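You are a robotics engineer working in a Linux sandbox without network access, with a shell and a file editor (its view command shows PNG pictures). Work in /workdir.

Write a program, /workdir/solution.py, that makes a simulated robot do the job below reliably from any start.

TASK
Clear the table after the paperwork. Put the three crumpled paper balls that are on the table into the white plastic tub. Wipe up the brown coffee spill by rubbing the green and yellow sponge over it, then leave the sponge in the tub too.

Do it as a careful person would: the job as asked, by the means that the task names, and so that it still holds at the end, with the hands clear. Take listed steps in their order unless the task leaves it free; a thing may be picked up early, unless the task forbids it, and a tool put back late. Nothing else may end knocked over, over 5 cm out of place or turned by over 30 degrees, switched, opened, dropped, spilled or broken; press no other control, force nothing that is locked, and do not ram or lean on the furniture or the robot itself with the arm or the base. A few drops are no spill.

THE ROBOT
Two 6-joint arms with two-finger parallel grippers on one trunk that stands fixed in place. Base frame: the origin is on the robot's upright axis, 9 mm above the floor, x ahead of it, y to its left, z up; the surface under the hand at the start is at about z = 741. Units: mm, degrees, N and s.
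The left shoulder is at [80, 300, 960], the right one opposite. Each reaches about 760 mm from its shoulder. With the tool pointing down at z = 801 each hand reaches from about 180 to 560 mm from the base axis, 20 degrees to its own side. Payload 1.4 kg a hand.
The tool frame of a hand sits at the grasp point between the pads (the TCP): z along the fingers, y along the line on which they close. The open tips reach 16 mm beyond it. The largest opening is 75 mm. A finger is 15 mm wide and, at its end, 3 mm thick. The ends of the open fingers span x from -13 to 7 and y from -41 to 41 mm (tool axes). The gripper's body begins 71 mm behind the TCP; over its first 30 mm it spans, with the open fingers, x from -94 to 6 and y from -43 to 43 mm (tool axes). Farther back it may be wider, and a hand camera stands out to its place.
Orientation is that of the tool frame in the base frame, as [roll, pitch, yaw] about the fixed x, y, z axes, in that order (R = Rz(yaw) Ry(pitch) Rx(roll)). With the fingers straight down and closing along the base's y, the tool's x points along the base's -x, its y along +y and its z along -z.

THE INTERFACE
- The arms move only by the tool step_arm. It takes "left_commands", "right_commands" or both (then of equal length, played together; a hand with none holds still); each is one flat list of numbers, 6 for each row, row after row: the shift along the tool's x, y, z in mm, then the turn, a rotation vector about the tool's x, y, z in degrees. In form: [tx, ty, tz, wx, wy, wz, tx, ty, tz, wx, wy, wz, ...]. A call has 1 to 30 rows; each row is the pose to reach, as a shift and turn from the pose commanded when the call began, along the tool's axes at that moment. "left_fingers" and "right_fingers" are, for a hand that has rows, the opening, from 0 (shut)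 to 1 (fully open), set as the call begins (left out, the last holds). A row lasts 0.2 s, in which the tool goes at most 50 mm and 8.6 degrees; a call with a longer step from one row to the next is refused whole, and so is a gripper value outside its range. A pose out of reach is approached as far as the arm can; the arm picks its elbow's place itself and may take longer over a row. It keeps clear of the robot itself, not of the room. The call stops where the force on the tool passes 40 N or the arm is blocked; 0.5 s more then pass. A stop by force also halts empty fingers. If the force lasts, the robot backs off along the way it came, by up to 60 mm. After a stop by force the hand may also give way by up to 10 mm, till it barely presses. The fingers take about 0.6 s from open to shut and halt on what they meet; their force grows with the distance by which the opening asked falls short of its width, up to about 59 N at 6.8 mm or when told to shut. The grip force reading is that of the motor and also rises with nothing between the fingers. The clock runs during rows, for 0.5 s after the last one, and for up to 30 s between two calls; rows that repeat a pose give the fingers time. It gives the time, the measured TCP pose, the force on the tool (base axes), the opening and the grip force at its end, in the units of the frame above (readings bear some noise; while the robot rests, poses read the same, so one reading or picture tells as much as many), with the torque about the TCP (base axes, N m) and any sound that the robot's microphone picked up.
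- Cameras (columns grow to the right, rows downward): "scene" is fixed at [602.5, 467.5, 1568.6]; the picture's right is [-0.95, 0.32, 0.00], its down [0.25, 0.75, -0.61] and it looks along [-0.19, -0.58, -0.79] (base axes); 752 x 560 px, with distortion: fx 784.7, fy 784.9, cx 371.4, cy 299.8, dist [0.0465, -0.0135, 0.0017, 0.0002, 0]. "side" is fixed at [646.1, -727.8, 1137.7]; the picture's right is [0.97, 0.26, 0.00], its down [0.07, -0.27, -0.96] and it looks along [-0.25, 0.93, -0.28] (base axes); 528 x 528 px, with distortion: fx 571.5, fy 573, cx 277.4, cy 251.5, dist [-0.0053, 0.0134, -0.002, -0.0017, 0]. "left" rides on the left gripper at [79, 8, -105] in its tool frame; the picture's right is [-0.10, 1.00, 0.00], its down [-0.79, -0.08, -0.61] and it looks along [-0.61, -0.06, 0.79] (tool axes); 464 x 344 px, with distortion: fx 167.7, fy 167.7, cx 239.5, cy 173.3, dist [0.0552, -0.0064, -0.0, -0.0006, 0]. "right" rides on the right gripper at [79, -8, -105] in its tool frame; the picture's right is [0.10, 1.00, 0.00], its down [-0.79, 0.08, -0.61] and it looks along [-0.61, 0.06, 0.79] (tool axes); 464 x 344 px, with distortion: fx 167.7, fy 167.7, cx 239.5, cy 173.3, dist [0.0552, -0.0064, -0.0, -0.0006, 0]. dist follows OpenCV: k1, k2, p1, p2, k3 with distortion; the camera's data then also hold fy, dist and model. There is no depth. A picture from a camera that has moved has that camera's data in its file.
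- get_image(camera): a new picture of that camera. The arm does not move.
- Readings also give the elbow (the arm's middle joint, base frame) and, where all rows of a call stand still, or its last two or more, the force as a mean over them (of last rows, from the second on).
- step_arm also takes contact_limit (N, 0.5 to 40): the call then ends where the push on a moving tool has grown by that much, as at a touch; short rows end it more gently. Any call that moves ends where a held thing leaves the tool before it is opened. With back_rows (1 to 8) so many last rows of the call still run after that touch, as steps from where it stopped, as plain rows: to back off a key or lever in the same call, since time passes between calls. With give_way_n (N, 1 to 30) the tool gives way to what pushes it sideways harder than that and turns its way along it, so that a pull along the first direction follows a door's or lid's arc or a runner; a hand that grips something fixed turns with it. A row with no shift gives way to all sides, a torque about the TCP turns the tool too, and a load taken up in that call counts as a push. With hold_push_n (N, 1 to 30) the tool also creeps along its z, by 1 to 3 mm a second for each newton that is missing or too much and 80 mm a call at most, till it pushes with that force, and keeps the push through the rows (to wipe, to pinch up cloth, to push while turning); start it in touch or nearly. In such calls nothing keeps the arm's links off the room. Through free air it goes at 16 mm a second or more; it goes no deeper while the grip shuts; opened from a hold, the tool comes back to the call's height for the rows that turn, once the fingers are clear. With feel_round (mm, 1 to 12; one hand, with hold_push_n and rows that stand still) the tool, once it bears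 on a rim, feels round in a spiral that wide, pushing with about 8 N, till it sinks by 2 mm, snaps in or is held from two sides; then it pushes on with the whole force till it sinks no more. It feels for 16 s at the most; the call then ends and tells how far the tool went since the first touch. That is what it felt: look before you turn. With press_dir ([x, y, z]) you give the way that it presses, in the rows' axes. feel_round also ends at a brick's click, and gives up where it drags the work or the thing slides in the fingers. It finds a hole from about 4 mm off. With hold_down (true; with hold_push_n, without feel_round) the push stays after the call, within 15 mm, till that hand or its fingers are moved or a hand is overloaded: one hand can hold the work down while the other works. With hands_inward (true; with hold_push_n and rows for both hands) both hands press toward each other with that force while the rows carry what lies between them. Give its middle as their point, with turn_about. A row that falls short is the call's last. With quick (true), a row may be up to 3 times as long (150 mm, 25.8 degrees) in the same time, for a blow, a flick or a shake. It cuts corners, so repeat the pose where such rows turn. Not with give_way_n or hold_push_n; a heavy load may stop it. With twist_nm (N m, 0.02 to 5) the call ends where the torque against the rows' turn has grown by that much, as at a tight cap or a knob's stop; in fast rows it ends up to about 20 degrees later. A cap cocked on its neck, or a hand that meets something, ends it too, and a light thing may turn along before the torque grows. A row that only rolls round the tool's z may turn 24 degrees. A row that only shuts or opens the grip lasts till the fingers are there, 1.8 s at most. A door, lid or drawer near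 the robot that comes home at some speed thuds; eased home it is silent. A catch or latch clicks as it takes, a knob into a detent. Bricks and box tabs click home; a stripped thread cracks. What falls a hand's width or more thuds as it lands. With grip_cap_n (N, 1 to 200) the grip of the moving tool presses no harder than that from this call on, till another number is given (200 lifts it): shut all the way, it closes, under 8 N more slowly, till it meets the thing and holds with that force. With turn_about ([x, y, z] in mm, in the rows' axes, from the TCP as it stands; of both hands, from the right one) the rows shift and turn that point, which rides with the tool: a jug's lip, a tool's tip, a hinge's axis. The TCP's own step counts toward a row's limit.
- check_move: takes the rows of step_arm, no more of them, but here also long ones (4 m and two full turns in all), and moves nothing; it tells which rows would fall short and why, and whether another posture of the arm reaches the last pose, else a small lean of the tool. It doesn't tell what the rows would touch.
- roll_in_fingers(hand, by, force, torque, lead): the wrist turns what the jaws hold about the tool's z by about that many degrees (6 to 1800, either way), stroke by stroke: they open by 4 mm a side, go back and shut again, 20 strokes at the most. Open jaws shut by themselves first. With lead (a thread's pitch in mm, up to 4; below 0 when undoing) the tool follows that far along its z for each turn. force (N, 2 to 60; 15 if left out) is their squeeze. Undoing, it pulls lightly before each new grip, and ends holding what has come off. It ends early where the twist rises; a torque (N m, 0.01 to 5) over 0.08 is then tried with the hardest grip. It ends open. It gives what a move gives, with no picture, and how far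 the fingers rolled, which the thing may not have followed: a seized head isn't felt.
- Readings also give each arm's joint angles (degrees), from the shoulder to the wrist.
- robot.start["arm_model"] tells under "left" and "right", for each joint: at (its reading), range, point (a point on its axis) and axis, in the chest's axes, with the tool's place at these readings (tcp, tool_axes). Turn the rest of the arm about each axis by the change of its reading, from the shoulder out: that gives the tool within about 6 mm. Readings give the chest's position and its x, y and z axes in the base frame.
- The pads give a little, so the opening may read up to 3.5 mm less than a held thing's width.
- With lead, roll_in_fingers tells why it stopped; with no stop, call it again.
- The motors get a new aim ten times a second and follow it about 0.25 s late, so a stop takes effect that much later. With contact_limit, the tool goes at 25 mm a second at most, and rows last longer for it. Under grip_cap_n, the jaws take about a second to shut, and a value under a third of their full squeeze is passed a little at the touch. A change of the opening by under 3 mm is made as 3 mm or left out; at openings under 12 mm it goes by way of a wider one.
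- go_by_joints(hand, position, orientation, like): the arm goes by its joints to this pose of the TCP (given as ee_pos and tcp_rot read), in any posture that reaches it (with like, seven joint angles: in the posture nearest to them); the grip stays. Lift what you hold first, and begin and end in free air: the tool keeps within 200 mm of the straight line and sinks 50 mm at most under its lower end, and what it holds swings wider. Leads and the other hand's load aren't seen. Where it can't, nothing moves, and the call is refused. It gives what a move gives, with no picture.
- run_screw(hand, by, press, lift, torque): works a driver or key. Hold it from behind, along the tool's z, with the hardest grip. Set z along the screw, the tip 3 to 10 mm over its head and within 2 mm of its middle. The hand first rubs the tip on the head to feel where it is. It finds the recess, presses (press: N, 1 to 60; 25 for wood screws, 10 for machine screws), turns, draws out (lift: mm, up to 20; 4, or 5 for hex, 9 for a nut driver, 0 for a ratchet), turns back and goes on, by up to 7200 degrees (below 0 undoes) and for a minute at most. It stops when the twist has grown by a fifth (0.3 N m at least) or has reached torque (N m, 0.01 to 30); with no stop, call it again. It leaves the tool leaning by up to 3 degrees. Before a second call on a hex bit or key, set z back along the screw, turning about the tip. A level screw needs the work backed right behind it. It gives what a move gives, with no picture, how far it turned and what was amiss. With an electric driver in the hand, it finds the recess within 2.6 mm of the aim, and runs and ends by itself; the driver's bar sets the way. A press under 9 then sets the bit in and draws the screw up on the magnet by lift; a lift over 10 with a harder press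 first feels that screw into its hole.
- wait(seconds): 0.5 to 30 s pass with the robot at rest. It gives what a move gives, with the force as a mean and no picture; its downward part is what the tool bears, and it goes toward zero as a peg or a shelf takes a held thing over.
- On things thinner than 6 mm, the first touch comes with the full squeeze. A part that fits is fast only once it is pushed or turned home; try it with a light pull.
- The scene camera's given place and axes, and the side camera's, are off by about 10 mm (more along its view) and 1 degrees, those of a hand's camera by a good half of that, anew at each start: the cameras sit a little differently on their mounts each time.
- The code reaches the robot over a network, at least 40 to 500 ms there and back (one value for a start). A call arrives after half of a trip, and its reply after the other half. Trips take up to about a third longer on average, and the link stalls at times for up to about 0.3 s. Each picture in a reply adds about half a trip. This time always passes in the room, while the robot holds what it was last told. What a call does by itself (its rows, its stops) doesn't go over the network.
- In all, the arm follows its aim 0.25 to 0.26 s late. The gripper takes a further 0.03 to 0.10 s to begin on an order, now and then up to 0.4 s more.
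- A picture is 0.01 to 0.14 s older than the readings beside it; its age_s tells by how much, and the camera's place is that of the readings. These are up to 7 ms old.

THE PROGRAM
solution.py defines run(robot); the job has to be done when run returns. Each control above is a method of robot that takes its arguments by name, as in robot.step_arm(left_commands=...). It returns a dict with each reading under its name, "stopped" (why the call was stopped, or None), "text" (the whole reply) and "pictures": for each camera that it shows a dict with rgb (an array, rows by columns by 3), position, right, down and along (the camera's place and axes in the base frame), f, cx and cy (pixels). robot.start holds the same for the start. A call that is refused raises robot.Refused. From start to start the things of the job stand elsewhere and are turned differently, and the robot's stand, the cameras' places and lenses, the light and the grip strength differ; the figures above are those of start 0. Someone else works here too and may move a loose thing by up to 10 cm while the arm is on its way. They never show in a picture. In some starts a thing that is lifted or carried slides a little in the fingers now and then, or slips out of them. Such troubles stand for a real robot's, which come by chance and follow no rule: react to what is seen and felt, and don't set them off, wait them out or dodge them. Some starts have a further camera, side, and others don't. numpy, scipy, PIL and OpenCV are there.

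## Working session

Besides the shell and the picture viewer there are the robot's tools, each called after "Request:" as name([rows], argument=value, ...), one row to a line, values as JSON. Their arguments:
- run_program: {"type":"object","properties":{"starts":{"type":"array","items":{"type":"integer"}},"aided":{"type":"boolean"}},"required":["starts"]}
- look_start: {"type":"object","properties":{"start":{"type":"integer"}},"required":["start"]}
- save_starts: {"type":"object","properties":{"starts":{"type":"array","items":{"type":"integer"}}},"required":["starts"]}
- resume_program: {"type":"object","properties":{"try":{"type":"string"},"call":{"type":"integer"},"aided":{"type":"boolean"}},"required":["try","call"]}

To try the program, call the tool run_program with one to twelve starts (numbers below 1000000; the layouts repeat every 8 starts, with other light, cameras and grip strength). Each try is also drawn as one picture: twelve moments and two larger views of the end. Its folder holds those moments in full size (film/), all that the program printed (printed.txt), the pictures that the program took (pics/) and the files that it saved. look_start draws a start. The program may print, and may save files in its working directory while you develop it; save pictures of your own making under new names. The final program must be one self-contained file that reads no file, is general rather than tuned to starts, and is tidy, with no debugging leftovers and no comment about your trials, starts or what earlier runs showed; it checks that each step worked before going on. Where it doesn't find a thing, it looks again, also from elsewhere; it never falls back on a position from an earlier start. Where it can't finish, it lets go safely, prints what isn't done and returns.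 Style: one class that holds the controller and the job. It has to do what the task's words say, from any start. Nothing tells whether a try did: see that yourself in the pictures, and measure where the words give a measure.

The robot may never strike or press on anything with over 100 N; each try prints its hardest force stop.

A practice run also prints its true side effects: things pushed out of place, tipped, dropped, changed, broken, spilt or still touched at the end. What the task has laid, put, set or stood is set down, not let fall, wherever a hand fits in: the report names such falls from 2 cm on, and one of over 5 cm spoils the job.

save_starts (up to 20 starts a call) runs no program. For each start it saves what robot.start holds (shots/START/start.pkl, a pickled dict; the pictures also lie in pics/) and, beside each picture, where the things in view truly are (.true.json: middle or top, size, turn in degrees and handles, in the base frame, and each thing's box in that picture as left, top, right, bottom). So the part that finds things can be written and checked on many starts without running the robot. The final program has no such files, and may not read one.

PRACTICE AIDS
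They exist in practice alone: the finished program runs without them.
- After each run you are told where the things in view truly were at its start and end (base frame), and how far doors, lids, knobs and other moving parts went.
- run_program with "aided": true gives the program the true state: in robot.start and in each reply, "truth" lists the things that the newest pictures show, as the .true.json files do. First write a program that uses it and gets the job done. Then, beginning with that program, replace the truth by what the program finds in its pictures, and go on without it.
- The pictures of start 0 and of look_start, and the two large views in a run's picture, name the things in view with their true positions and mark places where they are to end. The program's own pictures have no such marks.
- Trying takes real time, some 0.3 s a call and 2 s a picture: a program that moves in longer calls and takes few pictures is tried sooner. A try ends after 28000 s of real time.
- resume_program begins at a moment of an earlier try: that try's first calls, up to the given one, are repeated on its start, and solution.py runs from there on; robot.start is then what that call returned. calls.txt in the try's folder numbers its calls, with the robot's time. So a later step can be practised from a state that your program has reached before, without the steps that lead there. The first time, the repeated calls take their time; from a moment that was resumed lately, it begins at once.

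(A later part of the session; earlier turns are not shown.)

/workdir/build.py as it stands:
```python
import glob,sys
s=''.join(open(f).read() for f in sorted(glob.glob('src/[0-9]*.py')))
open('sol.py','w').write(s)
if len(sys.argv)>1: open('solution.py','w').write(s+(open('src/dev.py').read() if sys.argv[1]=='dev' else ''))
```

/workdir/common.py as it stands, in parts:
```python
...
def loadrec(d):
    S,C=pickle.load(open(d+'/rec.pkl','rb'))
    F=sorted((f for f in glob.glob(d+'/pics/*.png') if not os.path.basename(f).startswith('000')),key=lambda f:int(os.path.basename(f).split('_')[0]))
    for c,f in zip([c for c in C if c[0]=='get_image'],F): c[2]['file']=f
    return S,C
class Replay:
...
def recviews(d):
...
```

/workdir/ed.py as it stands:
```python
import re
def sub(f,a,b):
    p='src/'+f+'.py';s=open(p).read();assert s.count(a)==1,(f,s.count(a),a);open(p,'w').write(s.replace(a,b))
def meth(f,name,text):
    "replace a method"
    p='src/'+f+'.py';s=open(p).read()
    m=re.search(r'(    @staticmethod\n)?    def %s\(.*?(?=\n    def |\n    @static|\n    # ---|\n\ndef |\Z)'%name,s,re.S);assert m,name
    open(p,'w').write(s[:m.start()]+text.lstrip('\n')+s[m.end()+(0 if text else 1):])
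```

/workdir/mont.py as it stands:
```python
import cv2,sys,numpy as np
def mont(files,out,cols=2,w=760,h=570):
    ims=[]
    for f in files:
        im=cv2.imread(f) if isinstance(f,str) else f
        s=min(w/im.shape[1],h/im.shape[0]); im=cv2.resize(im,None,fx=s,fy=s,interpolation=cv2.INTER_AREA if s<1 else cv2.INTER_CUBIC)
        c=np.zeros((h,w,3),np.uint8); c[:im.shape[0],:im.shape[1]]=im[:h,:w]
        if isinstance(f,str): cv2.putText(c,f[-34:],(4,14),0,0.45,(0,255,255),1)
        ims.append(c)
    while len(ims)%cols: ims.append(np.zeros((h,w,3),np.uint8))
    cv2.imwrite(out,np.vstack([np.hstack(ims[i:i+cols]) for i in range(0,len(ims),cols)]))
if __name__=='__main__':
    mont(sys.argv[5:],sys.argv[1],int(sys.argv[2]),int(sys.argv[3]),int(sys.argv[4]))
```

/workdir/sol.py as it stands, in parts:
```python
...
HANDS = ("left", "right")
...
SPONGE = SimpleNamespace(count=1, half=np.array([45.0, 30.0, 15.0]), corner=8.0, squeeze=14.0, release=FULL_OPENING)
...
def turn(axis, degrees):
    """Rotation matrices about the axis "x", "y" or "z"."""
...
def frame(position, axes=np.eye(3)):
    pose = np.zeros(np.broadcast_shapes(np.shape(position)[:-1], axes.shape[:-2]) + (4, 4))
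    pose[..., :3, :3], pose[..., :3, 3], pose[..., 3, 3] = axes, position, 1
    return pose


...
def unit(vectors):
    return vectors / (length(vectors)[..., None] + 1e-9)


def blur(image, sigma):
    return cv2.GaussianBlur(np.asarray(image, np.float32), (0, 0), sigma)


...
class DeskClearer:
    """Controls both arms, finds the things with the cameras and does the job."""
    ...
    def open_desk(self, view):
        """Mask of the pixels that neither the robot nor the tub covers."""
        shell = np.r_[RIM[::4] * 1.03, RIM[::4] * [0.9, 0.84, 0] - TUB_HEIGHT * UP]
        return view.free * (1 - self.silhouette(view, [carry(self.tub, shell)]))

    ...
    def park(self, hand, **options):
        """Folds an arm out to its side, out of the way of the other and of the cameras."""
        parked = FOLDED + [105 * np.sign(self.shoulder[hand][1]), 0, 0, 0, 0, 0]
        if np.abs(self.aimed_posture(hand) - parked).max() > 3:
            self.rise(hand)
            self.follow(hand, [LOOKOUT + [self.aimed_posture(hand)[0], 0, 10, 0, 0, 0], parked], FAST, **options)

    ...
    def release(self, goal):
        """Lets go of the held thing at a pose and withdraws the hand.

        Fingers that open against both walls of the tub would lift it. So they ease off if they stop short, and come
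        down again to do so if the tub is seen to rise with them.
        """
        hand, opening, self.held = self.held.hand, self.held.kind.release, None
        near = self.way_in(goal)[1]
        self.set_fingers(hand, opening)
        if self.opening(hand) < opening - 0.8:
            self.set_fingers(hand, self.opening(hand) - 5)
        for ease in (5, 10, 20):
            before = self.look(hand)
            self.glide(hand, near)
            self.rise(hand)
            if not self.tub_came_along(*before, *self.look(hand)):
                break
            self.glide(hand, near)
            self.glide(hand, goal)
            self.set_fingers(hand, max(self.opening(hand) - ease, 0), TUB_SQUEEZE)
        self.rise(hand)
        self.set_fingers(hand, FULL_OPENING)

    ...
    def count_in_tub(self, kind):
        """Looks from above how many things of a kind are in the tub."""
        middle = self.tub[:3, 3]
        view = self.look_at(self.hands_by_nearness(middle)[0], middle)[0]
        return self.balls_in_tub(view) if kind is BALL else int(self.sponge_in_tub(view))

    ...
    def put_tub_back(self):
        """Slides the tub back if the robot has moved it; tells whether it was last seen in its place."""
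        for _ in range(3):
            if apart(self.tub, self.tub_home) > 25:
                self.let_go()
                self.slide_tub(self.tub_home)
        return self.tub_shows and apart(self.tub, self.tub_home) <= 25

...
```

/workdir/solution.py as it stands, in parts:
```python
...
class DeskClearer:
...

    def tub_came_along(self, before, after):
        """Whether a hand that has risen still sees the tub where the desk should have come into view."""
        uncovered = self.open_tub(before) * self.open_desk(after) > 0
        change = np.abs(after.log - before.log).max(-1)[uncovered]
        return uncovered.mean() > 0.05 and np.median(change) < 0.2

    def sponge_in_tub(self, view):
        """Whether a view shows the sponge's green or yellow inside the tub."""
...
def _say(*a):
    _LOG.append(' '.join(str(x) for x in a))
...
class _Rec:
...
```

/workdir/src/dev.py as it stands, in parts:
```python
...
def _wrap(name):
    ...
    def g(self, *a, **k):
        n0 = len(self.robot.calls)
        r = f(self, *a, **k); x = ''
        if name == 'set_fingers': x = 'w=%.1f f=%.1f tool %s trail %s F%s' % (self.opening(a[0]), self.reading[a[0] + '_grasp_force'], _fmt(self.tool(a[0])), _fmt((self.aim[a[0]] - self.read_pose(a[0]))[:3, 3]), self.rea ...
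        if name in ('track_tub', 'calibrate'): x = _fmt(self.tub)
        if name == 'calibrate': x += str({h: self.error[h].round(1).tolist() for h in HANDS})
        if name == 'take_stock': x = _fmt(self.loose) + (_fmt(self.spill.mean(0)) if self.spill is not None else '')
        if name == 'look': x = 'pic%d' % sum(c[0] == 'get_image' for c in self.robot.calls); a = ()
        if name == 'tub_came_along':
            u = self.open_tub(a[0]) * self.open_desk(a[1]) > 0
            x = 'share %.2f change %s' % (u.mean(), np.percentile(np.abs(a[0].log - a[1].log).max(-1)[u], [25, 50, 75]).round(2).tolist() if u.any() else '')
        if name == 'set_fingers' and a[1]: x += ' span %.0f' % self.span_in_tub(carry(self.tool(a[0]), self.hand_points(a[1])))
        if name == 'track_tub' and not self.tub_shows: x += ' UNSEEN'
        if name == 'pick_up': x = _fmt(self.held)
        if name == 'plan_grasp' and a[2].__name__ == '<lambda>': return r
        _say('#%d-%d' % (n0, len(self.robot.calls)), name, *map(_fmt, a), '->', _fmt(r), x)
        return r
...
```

Request:
run_program(starts=[264203], aided=true)

```text
start 264203: the program ran to its end; ended at 667 s after 291 calls; force stops 0; side effects: waste on the floor; tub was pushed out of place; sponge is still touched; tub was dropped, not set down; picture: runs/025_start264203/film.png
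truly, at the start (base frame, mm): paper ball middle [674.0, -147.0, 765.0], turned -117.0 degrees; white tub middle [347.0, 87.0, 794.0], turned -178.0 degrees; paper ball middle [455.0, -85.0, 765.0], turned -16.0 degrees; paper ball middle [690.0, -24.0, 764.0], turned 67.0 degrees; sponge middle [264.0, -83.0, 761.0]; stapler arm middle [578.0, -328.0, 784.0], turned to -0.0 degrees (shut 0.0, open 5.0); loose job slip middle [452.0, 451.0, 745.0], its own corners [[415.0, 504.0, 745.0], [415.0, 399.0, 745.0], [489.0, 399.0, 745.0], [489.0, 504.0, 745.0]], 100% lying open; staple carrier middle [578.0, -328.0, 772.0], turned to -0.0 degrees (shut 0.0, open 10.0); staple magazine middle [578.0, -312.0, 768.0], slid to 0.0 (shut 0.0, open 60.0); stapler middle [578.0, -329.0, 752.0], turned -178.0 degrees; eraser middle [552.0, 160.0, 750.0], turned -158.0 degrees; slip pad middle [556.0, 485.0, 748.0], turned -83.0 degrees; rubber stamp middle [432.0, 581.0, 783.0], turned -98.0 degrees; marker pen middle [711.0, 190.0, 754.0], turned -163.0 degrees; cardboard tray middle [562.0, -604.0, 769.0], turned -178.0 degrees; punch lever middle [756.0, 351.0, 800.0], turned to -0.0 degrees (shut 0.0, open 17.0)
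truly, at the end (base frame, mm): paper ball middle [-138.0, -932.0, 465.0], turned -134.0 degrees; third printed page middle [278.0, -640.0, 745.0], its own corners [[381.0, -459.0, 745.0], [165.0, -465.0, 745.0], [175.0, -821.0, 748.0], [390.0, -815.0, 746.0]], 100% lying open; first printed page middle [279.0, -643.0, 745.0], its own corners [[383.0, -463.0, 745.0], [167.0, -467.0, 745.0], [175.0, -823.0, 749.0], [391.0, -818.0, 747.0]], 100% lying open; second printed page middle [280.0, -642.0, 745.0], its own corners [[385.0, -462.0, 745.0], [169.0, -466.0, 745.0], [175.0, -821.0, 748.0], [391.0, -818.0, 747.0]], 100% lying open
truly, parts that move: stapler arm turns from 0 (shut) to 5 (open) degrees: -0 at the start, -0 to -0 on the way, -0 at the end; staple carrier turns from 0 (shut) to 10 (open) degrees: -0 at the start, -0 to -0 on the way, -0 at the end; staple magazine slides from 0 (shut) to 60 (open) mm: 0 at the start, 0 to 0 on the way, 0 at the end; punch lever turns from 0 (shut) to 17 (open) degrees: -0 at the start, -0 to -0 on the way, -0 at the end; punch pins slides from 0 (shut) to 9 (open) mm: -0 at the start, -0 to -0 on the way, -0 at the end
Not done: the sponge in the tub; the tub in its place
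calls 291 cpu 49
```

```bash
cd /workdir && grep -h 'came_along\|set_fingers.* \(60\|75\).0.*span [1-9]' runs/025_start264203/log.txt | cut -c1-150; python - <<'E'
from common import *
from mont import mont
S,C=loadrec('runs/025_start264203')
ns=[int(l[1:].split('-')[0]) for l in open('runs/025_start264203/log.txt') if 'came_along' in l]
B=[[c for c in C[:n-1] if c[0]=='get_image'][-1][2]['file'] for n in ns]; A=[C[n-1][2]['file'] for n in ns]
mont([cv2.imread(f) for f in B+A],'v/a.png',len(ns),400,297)
E
```

```text
#56-57 set_fingers right 60.0 -> None w=60.0 f=0.0 tool (261 98 780|-5 t15) trail [  0  -5 -11] F[-2.1, -1.4, 2.7] span 112
#61-61 tub_came_along v:right v:right -> False share 0.10 change [0.52, 0.79, 1.13]
#83-84 set_fingers right 60.0 -> None w=59.5 f=0.0 tool (322 78 777|84 t21) trail [ -6  -7 -11] F[0.0, 0.4, 4.0] span 91
#88-88 tub_came_along v:right v:right -> False share 0.02 change [0.37, 0.67, 1.06]
#113-114 set_fingers left 60.0 -> None w=59.7 f=0.0 tool (308 110 770|-83 t20) trail [-1  1 -3] F[1.1, -2.3, 2.3] span 103
#118-118 tub_came_along v:left v:left -> False share 0.01 change [0.77, 0.8, 0.88]
#130-131 set_fingers left 75.0 -> None w=75.0 f=0.1 tool (356 205 837|1 t1) trail [ 0  2 -3] F[-3.0, 0.0, 0.9] span 42
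#173-174 set_fingers right 75.0 -> None w=72.6 f=0.1 tool (421 121 793|161 t14) trail [  0  -4 -14] F[1.4, 3.8, 4.2] span 139
#178-178 tub_came_along v:right v:right -> False share 0.10 change [0.09, 0.23, 0.26]
#260-261 set_fingers left 75.0 -> None w=74.7 f=0.2 tool (359 204 835|0 t1) trail [-1  1 -3] F[-1.6, -0.3, 1.5] span 43
#272-273 set_fingers left 75.0 -> None w=74.8 f=0.0 tool (358 204 834|0 t0) trail [ 0  0 -2] F[0.0, 0.4, 0.5] span 44
#284-285 set_fingers left 75.0 -> None w=75.0 f=0.0 tool (359 203 837|0 t1) trail [ 0  1 -4] F[-1.3, 0.7, 1.2] span 43
```

View /workdir/v/a.png

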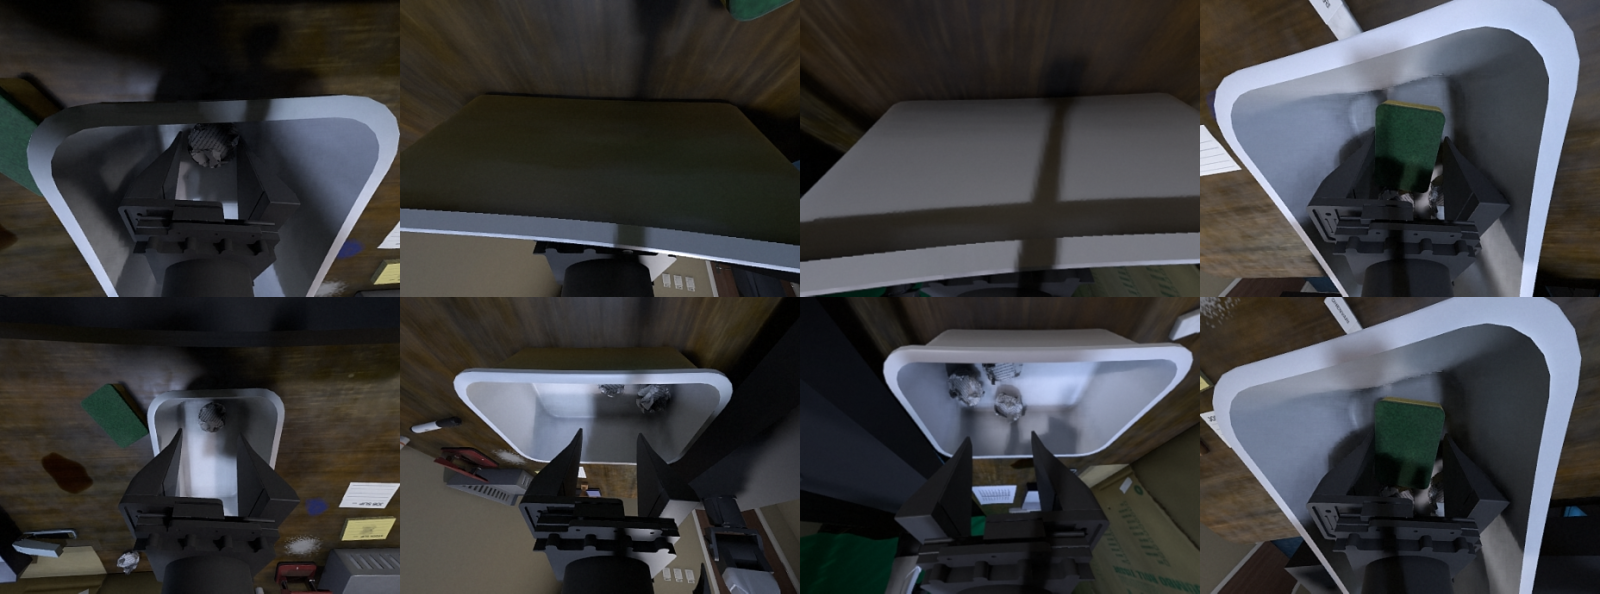

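```bash
cd /workdir && cat > t52.py <<'E'
from common import *
from sol import *
import sys
for d in sys.argv[1:]:
    J,V,V0=recviews(d)
    ns=[int(l[1:].split('-')[0]) for l in open(d+'/log.txt') if 'came_along' in l]
    for n in ns:
        b,a=[v for v in V if v.n<=n][-2:]
        t=[t for v in V if v.n<=b.n for t in v.truth or [] if t['name']=='white tub'][-1]
        J.tub=frame(np.r_[t['centre'][:2],J.desk+97],turn('z',t['yaw']))
        for a in [a]+([v for v in V if v.n>n and v.name==a.name][:3] if '025' in d and n==ns[-1] else []):
            o=[]
            for s in (3,5,8):
                m=cv2.erode(b.free*a.free,None,iterations=2*s)>J.open_desk(b)
                g=[np.array(np.gradient(blur(v.log[...,2],s)))[:,m].ravel() for v in (b,a)]
                o.append('%.2f/%.2f'%(m.mean(),unit(g[0])@unit(g[1])))
            print(d[5:],b.n,a.n,*o)
E
python t52.py runs/025_start264203
```

```text
025_start264203 58 61 0.23/0.11 0.21/0.19 0.18/0.27
025_start264203 85 88 0.28/-0.02 0.26/-0.02 0.24/-0.06
025_start264203 115 118 0.22/-0.06 0.20/-0.14 0.17/-0.24
025_start264203 175 178 0.40/0.90 0.38/0.93 0.36/0.96
025_start264203 175 198 0.40/0.58 0.38/0.64 0.35/0.66
025_start264203 175 200 0.40/0.43 0.38/0.49 0.36/0.52
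025_start264203 175 202 0.23/0.43 0.21/0.47 0.17/0.55
```

```bash
cd /workdir && cat > e3.py <<'E'
from ed import *
meth('4find','tub_came_along','''
    def tub_came_along(self, before, after):
        """Whether the tub's edges have kept their places in the view of a hand that has risen from it."""
        tub = cv2.erode(before.free * after.free, None, iterations=10) > self.open_desk(before)
        slopes = [np.array(np.gradient(blur(view.log[..., 2], 5)))[:, tub].ravel() for view in (before, after)]
        return tub.mean() > 0.12 and unit(slopes[0]) @ unit(slopes[1]) > 0.65
''')
s=open('src/dev.py').read();i=s.index("            u = self.open_tub");j=s.index("        if name == 'set_fingers' and a[1]")
open('src/dev.py','w').write(s[:i]+"""            u = cv2.erode(a[0].free * a[1].free, None, iterations=10) > self.open_desk(a[0])
            q = [np.array(np.gradient(blur(view.log[..., 2], 5)))[:, u].ravel() for view in a]
            x = 'share %.2f corr %.2f' % (u.mean(), unit(q[0]) @ unit(q[1]))
"""+s[j:])
E
python e3.py && python build.py && python build.py dev && cat >> solution.py <<'E'
TUB_PASSAGE = 500.0
E
sed -i 's/if self.opening(hand) < opening - 0.8:/if self.opening(hand) < opening - 8:/' solution.py
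```

```text
(no output)
```

Request:
run_program(starts=[264203], aided=true)

```text
start 264203: the program ran to its end; ended at 457 s after 199 calls; force stops 0; side effects: none; picture: runs/026_start264203/film.png
truly, at the start (base frame, mm): paper ball middle [674.0, -147.0, 765.0], turned -117.0 degrees; white tub middle [347.0, 87.0, 794.0], turned -178.0 degrees; paper ball middle [455.0, -85.0, 765.0], turned -16.0 degrees; paper ball middle [690.0, -24.0, 764.0], turned 67.0 degrees; sponge middle [264.0, -83.0, 761.0]; stapler arm middle [578.0, -328.0, 784.0], turned to -0.0 degrees (shut 0.0, open 5.0); loose job slip middle [452.0, 451.0, 745.0], its own corners [[415.0, 504.0, 745.0], [415.0, 399.0, 745.0], [489.0, 399.0, 745.0], [489.0, 504.0, 745.0]], 100% lying open; staple carrier middle [578.0, -328.0, 772.0], turned to -0.0 degrees (shut 0.0, open 10.0); staple magazine middle [578.0, -312.0, 768.0], slid to 0.0 (shut 0.0, open 60.0); stapler middle [578.0, -329.0, 752.0], turned -178.0 degrees; eraser middle [552.0, 160.0, 750.0], turned -158.0 degrees; slip pad middle [556.0, 485.0, 748.0], turned -83.0 degrees; rubber stamp middle [432.0, 581.0, 783.0], turned -98.0 degrees; marker pen middle [711.0, 190.0, 754.0], turned -163.0 degrees; cardboard tray middle [562.0, -604.0, 769.0], turned -178.0 degrees; punch lever middle [756.0, 351.0, 800.0], turned to -0.0 degrees (shut 0.0, open 17.0)
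truly, at the end (base frame, mm): paper ball middle [332.0, 54.0, 768.0], turned -47.0 degrees; white tub middle [350.0, 93.0, 795.0], turned -179.0 degrees; paper ball middle [267.0, 87.0, 768.0], turned -30.0 degrees; paper ball middle [322.0, 96.0, 773.0], turned 5.0 degrees; sponge middle [408.0, 118.0, 764.0]; third printed page middle [278.0, -640.0, 745.0], its own corners [[381.0, -459.0, 745.0], [165.0, -465.0, 745.0], [175.0, -821.0, 748.0], [390.0, -815.0, 746.0]], 100% lying open; first printed page middle [279.0, -643.0, 745.0], its own corners [[383.0, -463.0, 745.0], [167.0, -467.0, 745.0], [175.0, -823.0, 749.0], [391.0, -818.0, 747.0]], 100% lying open; second printed page middle [280.0, -642.0, 745.0], its own corners [[385.0, -462.0, 745.0], [169.0, -466.0, 745.0], [175.0, -821.0, 748.0], [391.0, -818.0, 747.0]], 100% lying open
truly, parts that move: stapler arm turns from 0 (shut) to 5 (open) degrees: -0 at the start, -0 to -0 on the way, -0 at the end; staple carrier turns from 0 (shut) to 10 (open) degrees: -0 at the start, -0 to -0 on the way, -0 at the end; staple magazine slides from 0 (shut) to 60 (open) mm: 0 at the start, 0 to 0 on the way, 0 at the end; punch lever turns from 0 (shut) to 17 (open) degrees: -0 at the start, -0 to -0 on the way, -0 at the end; punch pins slides from 0 (shut) to 9 (open) mm: -0 at the start, -0 to -0 on the way, -0 at the end
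The desk is cleared.
calls 199 cpu 37
```

```bash
cd /workdir && grep -h 'came_along' runs/026_start264203/log.txt | cut -c1-150; grep -A30 ' wipe ' runs/026_start264203/log.txt | cut -c1-150
```

```text
#61-61 tub_came_along v:right v:right -> False share 0.31 corr -0.01
#88-88 tub_came_along v:right v:right -> False share 0.24 corr 0.00
#118-118 tub_came_along v:left v:left -> False share 0.29 corr -0.01
#178-178 tub_came_along v:right v:right -> False share 0.31 corr -0.01
#122-165 wipe -> True 
#168-168 track_tub [v:right, v:scene] -> None (348 132 843|-0 t0)
#171-171 track_tub [v:right, v:scene] -> None (355 128 843|0 t0)
#173-174 set_fingers right 75.0 -> None w=74.4 f=0.0 tool (416 128 797|162 t14) trail [  0  -5 -18] F[-1.0, -0.2, 3.4] span 139
#178-178 tub_came_along v:right v:right -> False share 0.31 corr -0.01
#178-179 set_fingers right 75.0 -> None w=75.0 f=0.1 tool (408 111 894|162 t11) trail [ 1  2 10] F[0.5, 0.5, -1.8] span 0
#171-179 set_down (414 126 788|162 t13) 45 -> S(412 132 787|162 t0) votes=5.0 
#184-184 track_tub [v:left, v:scene] -> None (349 125 843|-2 t0)
#179-184 count_in_tub kind1 -> 1 
#165-184 stow kind1 -> True 
#187-187 track_tub [v:left, v:scene] -> None (350 125 843|-2 t0)
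#190-191 set_fingers left 0 18.0 -> None w=11.4 f=19.8 tool (351 203 836|-2 t1) trail [ 0  2 -2] F[-1.8, 1.0, 0.8]
#192-193 set_fingers left 75.0 -> None w=75.0 f=0.0 tool (337 174 835|2 t0) trail [-1  0  0] F[2.0, 0.6, 0.7] span 45
#197-197 track_tub [v:left, v:scene] -> None (342 96 843|1 t0)
#184-197 slide_tub (339 92 843|2 t0) -> None 
```

```bash
cd /workdir && python t52.py runs/026_start264203; python - <<'E'
from common import *
from mont import mont
S,C=loadrec('runs/026_start264203')
ns=[int(l[1:].split('-')[0]) for l in open('runs/026_start264203/log.txt') if 'came_along' in l]
B=[[c for c in C[:n-1] if c[0]=='get_image'][-1][2]['file'] for n in ns]; A=[C[n-1][2]['file'] for n in ns]
mont([cv2.imread(f) for f in B+A],'v/a.png',len(ns),300,222)
E
```

```text
026_start264203 58 61 0.24/-0.02 0.23/-0.00 0.20/0.05
026_start264203 85 88 0.27/-0.02 0.25/-0.01 0.22/-0.04
026_start264203 115 118 0.29/-0.01 0.26/-0.01 0.23/-0.06
026_start264203 175 178 0.38/0.03 0.37/0.04 0.35/0.05
```

View /workdir/v/a.png

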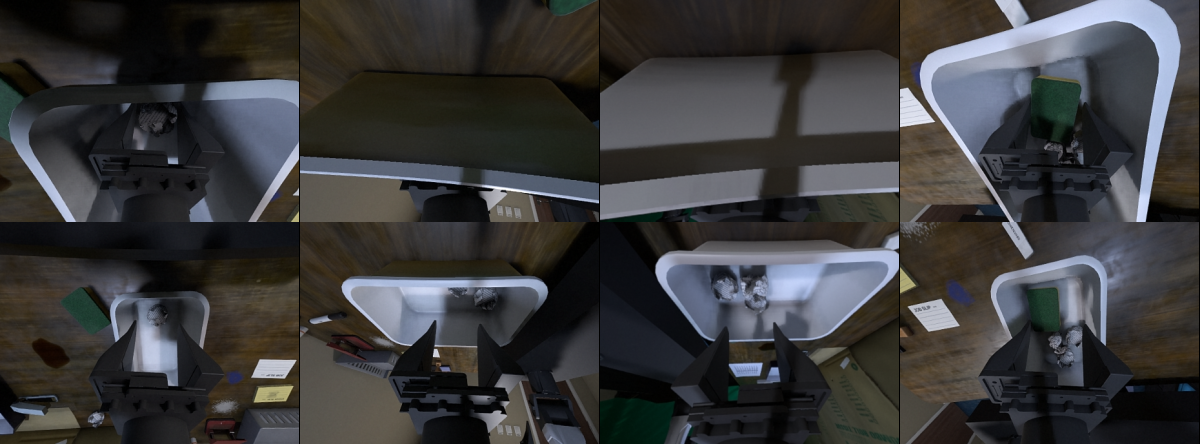

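```bash
cd /workdir && cat > t53.py <<'E'
from common import *
import sol,base64,zlib
sol.TUB_PASSAGE=500.
R=Replay('runs/025_start264203');J=sol.DeskClearer(R);rel=J.release
class Stop(Exception): pass
def f(goal):
    if J.held.kind is sol.SPONGE:
        st={k:v for k,v in vars(J).items() if k in('fixed_cameras','error','white','shoulder','aim','told_mount','mount','desk','tub','tub_home','searches','dropped','tub_shows')}
        st['goal']=goal;st['grip']=J.held.grip;print(R.n)
        open('/tmp/state.txt','w').write(base64.b64encode(zlib.compress(pickle.dumps(st))).decode());raise Stop
    rel(goal)
J.release=f
try: J.run()
except Stop: pass
E
python t53.py; cat > mkres.sh <<'X'
python build.py dev; cat >> solution.py <<E
import base64, zlib
def run(robot):
    J = object.__new__(DeskClearer); vars(J).update(pickle.loads(zlib.decompress(base64.b64decode("$(cat /tmp/state.txt)"))))
    J.robot = _Rec(robot); J.reading = robot.start; J.held = SimpleNamespace(kind=SPONGE, hand='right', grip=J.grip)
    J.loose, J.stowed = [], []; J.clutter = np.full((5, 5), 500.0)
    J.release(J.goal); J.count_in_tub(SPONGE); _say(J.put_tub_back())
    for h in HANDS: J.park(h)
    print('\n'.join(l[:130] for l in _LOG))
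E
X
bash mkres.sh; sed -i 's/if self.opening(hand) < opening - 0.8:/if self.opening(hand) < opening - 8:/' solution.py; sed -n 172,175p runs/025_start264203/calls.txt
```

```text
173
172 389.4 s step_arm
173 391.8 s step_arm
174 393.5 s step_arm
175 393.8 s get_image
```

Request:
resume_program(try="025_start264203", call=173, aided=true)

```text
start 264203: the program ran to its end; ended at 463 s after 33 calls; force stops 0; side effects: none; picture: runs/027_start264203/film.png
truly, at the start (base frame, mm): paper ball middle [674.0, -147.0, 765.0], turned -117.0 degrees; white tub middle [347.0, 87.0, 794.0], turned -178.0 degrees; paper ball middle [455.0, -85.0, 765.0], turned -16.0 degrees; paper ball middle [690.0, -24.0, 764.0], turned 67.0 degrees; sponge middle [264.0, -83.0, 761.0]; stapler arm middle [578.0, -328.0, 784.0], turned to -0.0 degrees (shut 0.0, open 5.0); loose job slip middle [452.0, 451.0, 745.0], its own corners [[415.0, 504.0, 745.0], [415.0, 399.0, 745.0], [489.0, 399.0, 745.0], [489.0, 504.0, 745.0]], 100% lying open; staple carrier middle [578.0, -328.0, 772.0], turned to -0.0 degrees (shut 0.0, open 10.0); staple magazine middle [578.0, -312.0, 768.0], slid to 0.0 (shut 0.0, open 60.0); stapler middle [578.0, -329.0, 752.0], turned -178.0 degrees; eraser middle [552.0, 160.0, 750.0], turned -158.0 degrees; slip pad middle [556.0, 485.0, 748.0], turned -83.0 degrees; rubber stamp middle [432.0, 581.0, 783.0], turned -98.0 degrees; marker pen middle [711.0, 190.0, 754.0], turned -163.0 degrees; cardboard tray middle [562.0, -604.0, 769.0], turned -178.0 degrees; punch lever middle [756.0, 351.0, 800.0], turned to -0.0 degrees (shut 0.0, open 17.0)
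truly, at the end (base frame, mm): paper ball middle [329.0, 52.0, 768.0], turned -43.0 degrees; white tub middle [350.0, 92.0, 795.0], turned -179.0 degrees; paper ball middle [262.0, 89.0, 767.0], turned -39.0 degrees; paper ball middle [318.0, 124.0, 767.0], turned 20.0 degrees; sponge middle [404.0, 105.0, 764.0]; third printed page middle [278.0, -640.0, 745.0], its own corners [[381.0, -459.0, 745.0], [165.0, -465.0, 745.0], [175.0, -821.0, 748.0], [390.0, -815.0, 746.0]], 100% lying open; first printed page middle [279.0, -643.0, 745.0], its own corners [[383.0, -463.0, 745.0], [167.0, -467.0, 745.0], [175.0, -823.0, 749.0], [391.0, -818.0, 747.0]], 100% lying open; second printed page middle [280.0, -642.0, 745.0], its own corners [[385.0, -462.0, 745.0], [169.0, -466.0, 745.0], [175.0, -821.0, 748.0], [391.0, -818.0, 747.0]], 100% lying open
truly, parts that move: stapler arm turns from 0 (shut) to 5 (open) degrees: -0 at the start, -0 to -0 on the way, -0 at the end; staple carrier turns from 0 (shut) to 10 (open) degrees: -0 at the start, -0 to -0 on the way, -0 at the end; staple magazine slides from 0 (shut) to 60 (open) mm: 0 at the start, 0 to 0 on the way, 0 at the end; punch lever turns from 0 (shut) to 17 (open) degrees: -0 at the start, -0 to -0 on the way, -0 at the end; punch pins slides from 0 (shut) to 9 (open) mm: -0 at the start, -0 to -0 on the way, -0 at the end
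#0-1 set_fingers right 75.0 -> None w=72.6 f=0.1 tool (421 121 793|161 t14) trail [  0  -4 -14] F[1.8, 3.8, 3.2] span 139
#5-5 tub_came_along v:right v:right -> True share 0.32 corr 0.92
#7-8 set_fingers right 67.8 18.0 -> None w=66.8 f=0.1 tool (420 124 794|161 t13) trail [-1 -1 -8] F[1.1, 0.6, 2.1] span 132
#12-12 tub_came_along v:right v:right -> False share 0.34 corr -0.02
#12-13 set_fingers right 75.0 -> None w=74.8 f=0.1 tool (413 110 894|161 t12) trail [-1  1  9] F[1.1, 2.5, -0.9] span 0
#18-18 track_tub [v:left, v:scene] -> None (358 126 843|-1 t0)
#13-18 count_in_tub kind1 -> 1 
#21-21 track_tub [v:left, v:scene] -> None (358 127 843|-1 t0)
#24-25 set_fingers left 0 18.0 -> None w=11.5 f=17.9 tool (361 206 837|-1 t1) trail [-1  2 -4] F[-0.2, 0.0, 2.4]
#26-27 set_fingers left 75.0 -> None w=74.5 f=0.2 tool (335 174 834|2 t0) trail [ 0 -1  0] F[-0.4, -0.3, 0.2] span 45
#31-31 track_tub [v:left, v:scene] -> None (341 95 843|1 t0)
#18-31 slide_tub (338 91 843|2 t0) -> None 
True
```

```bash
cd /workdir && python build.py dev
```

```text
(no output)
```

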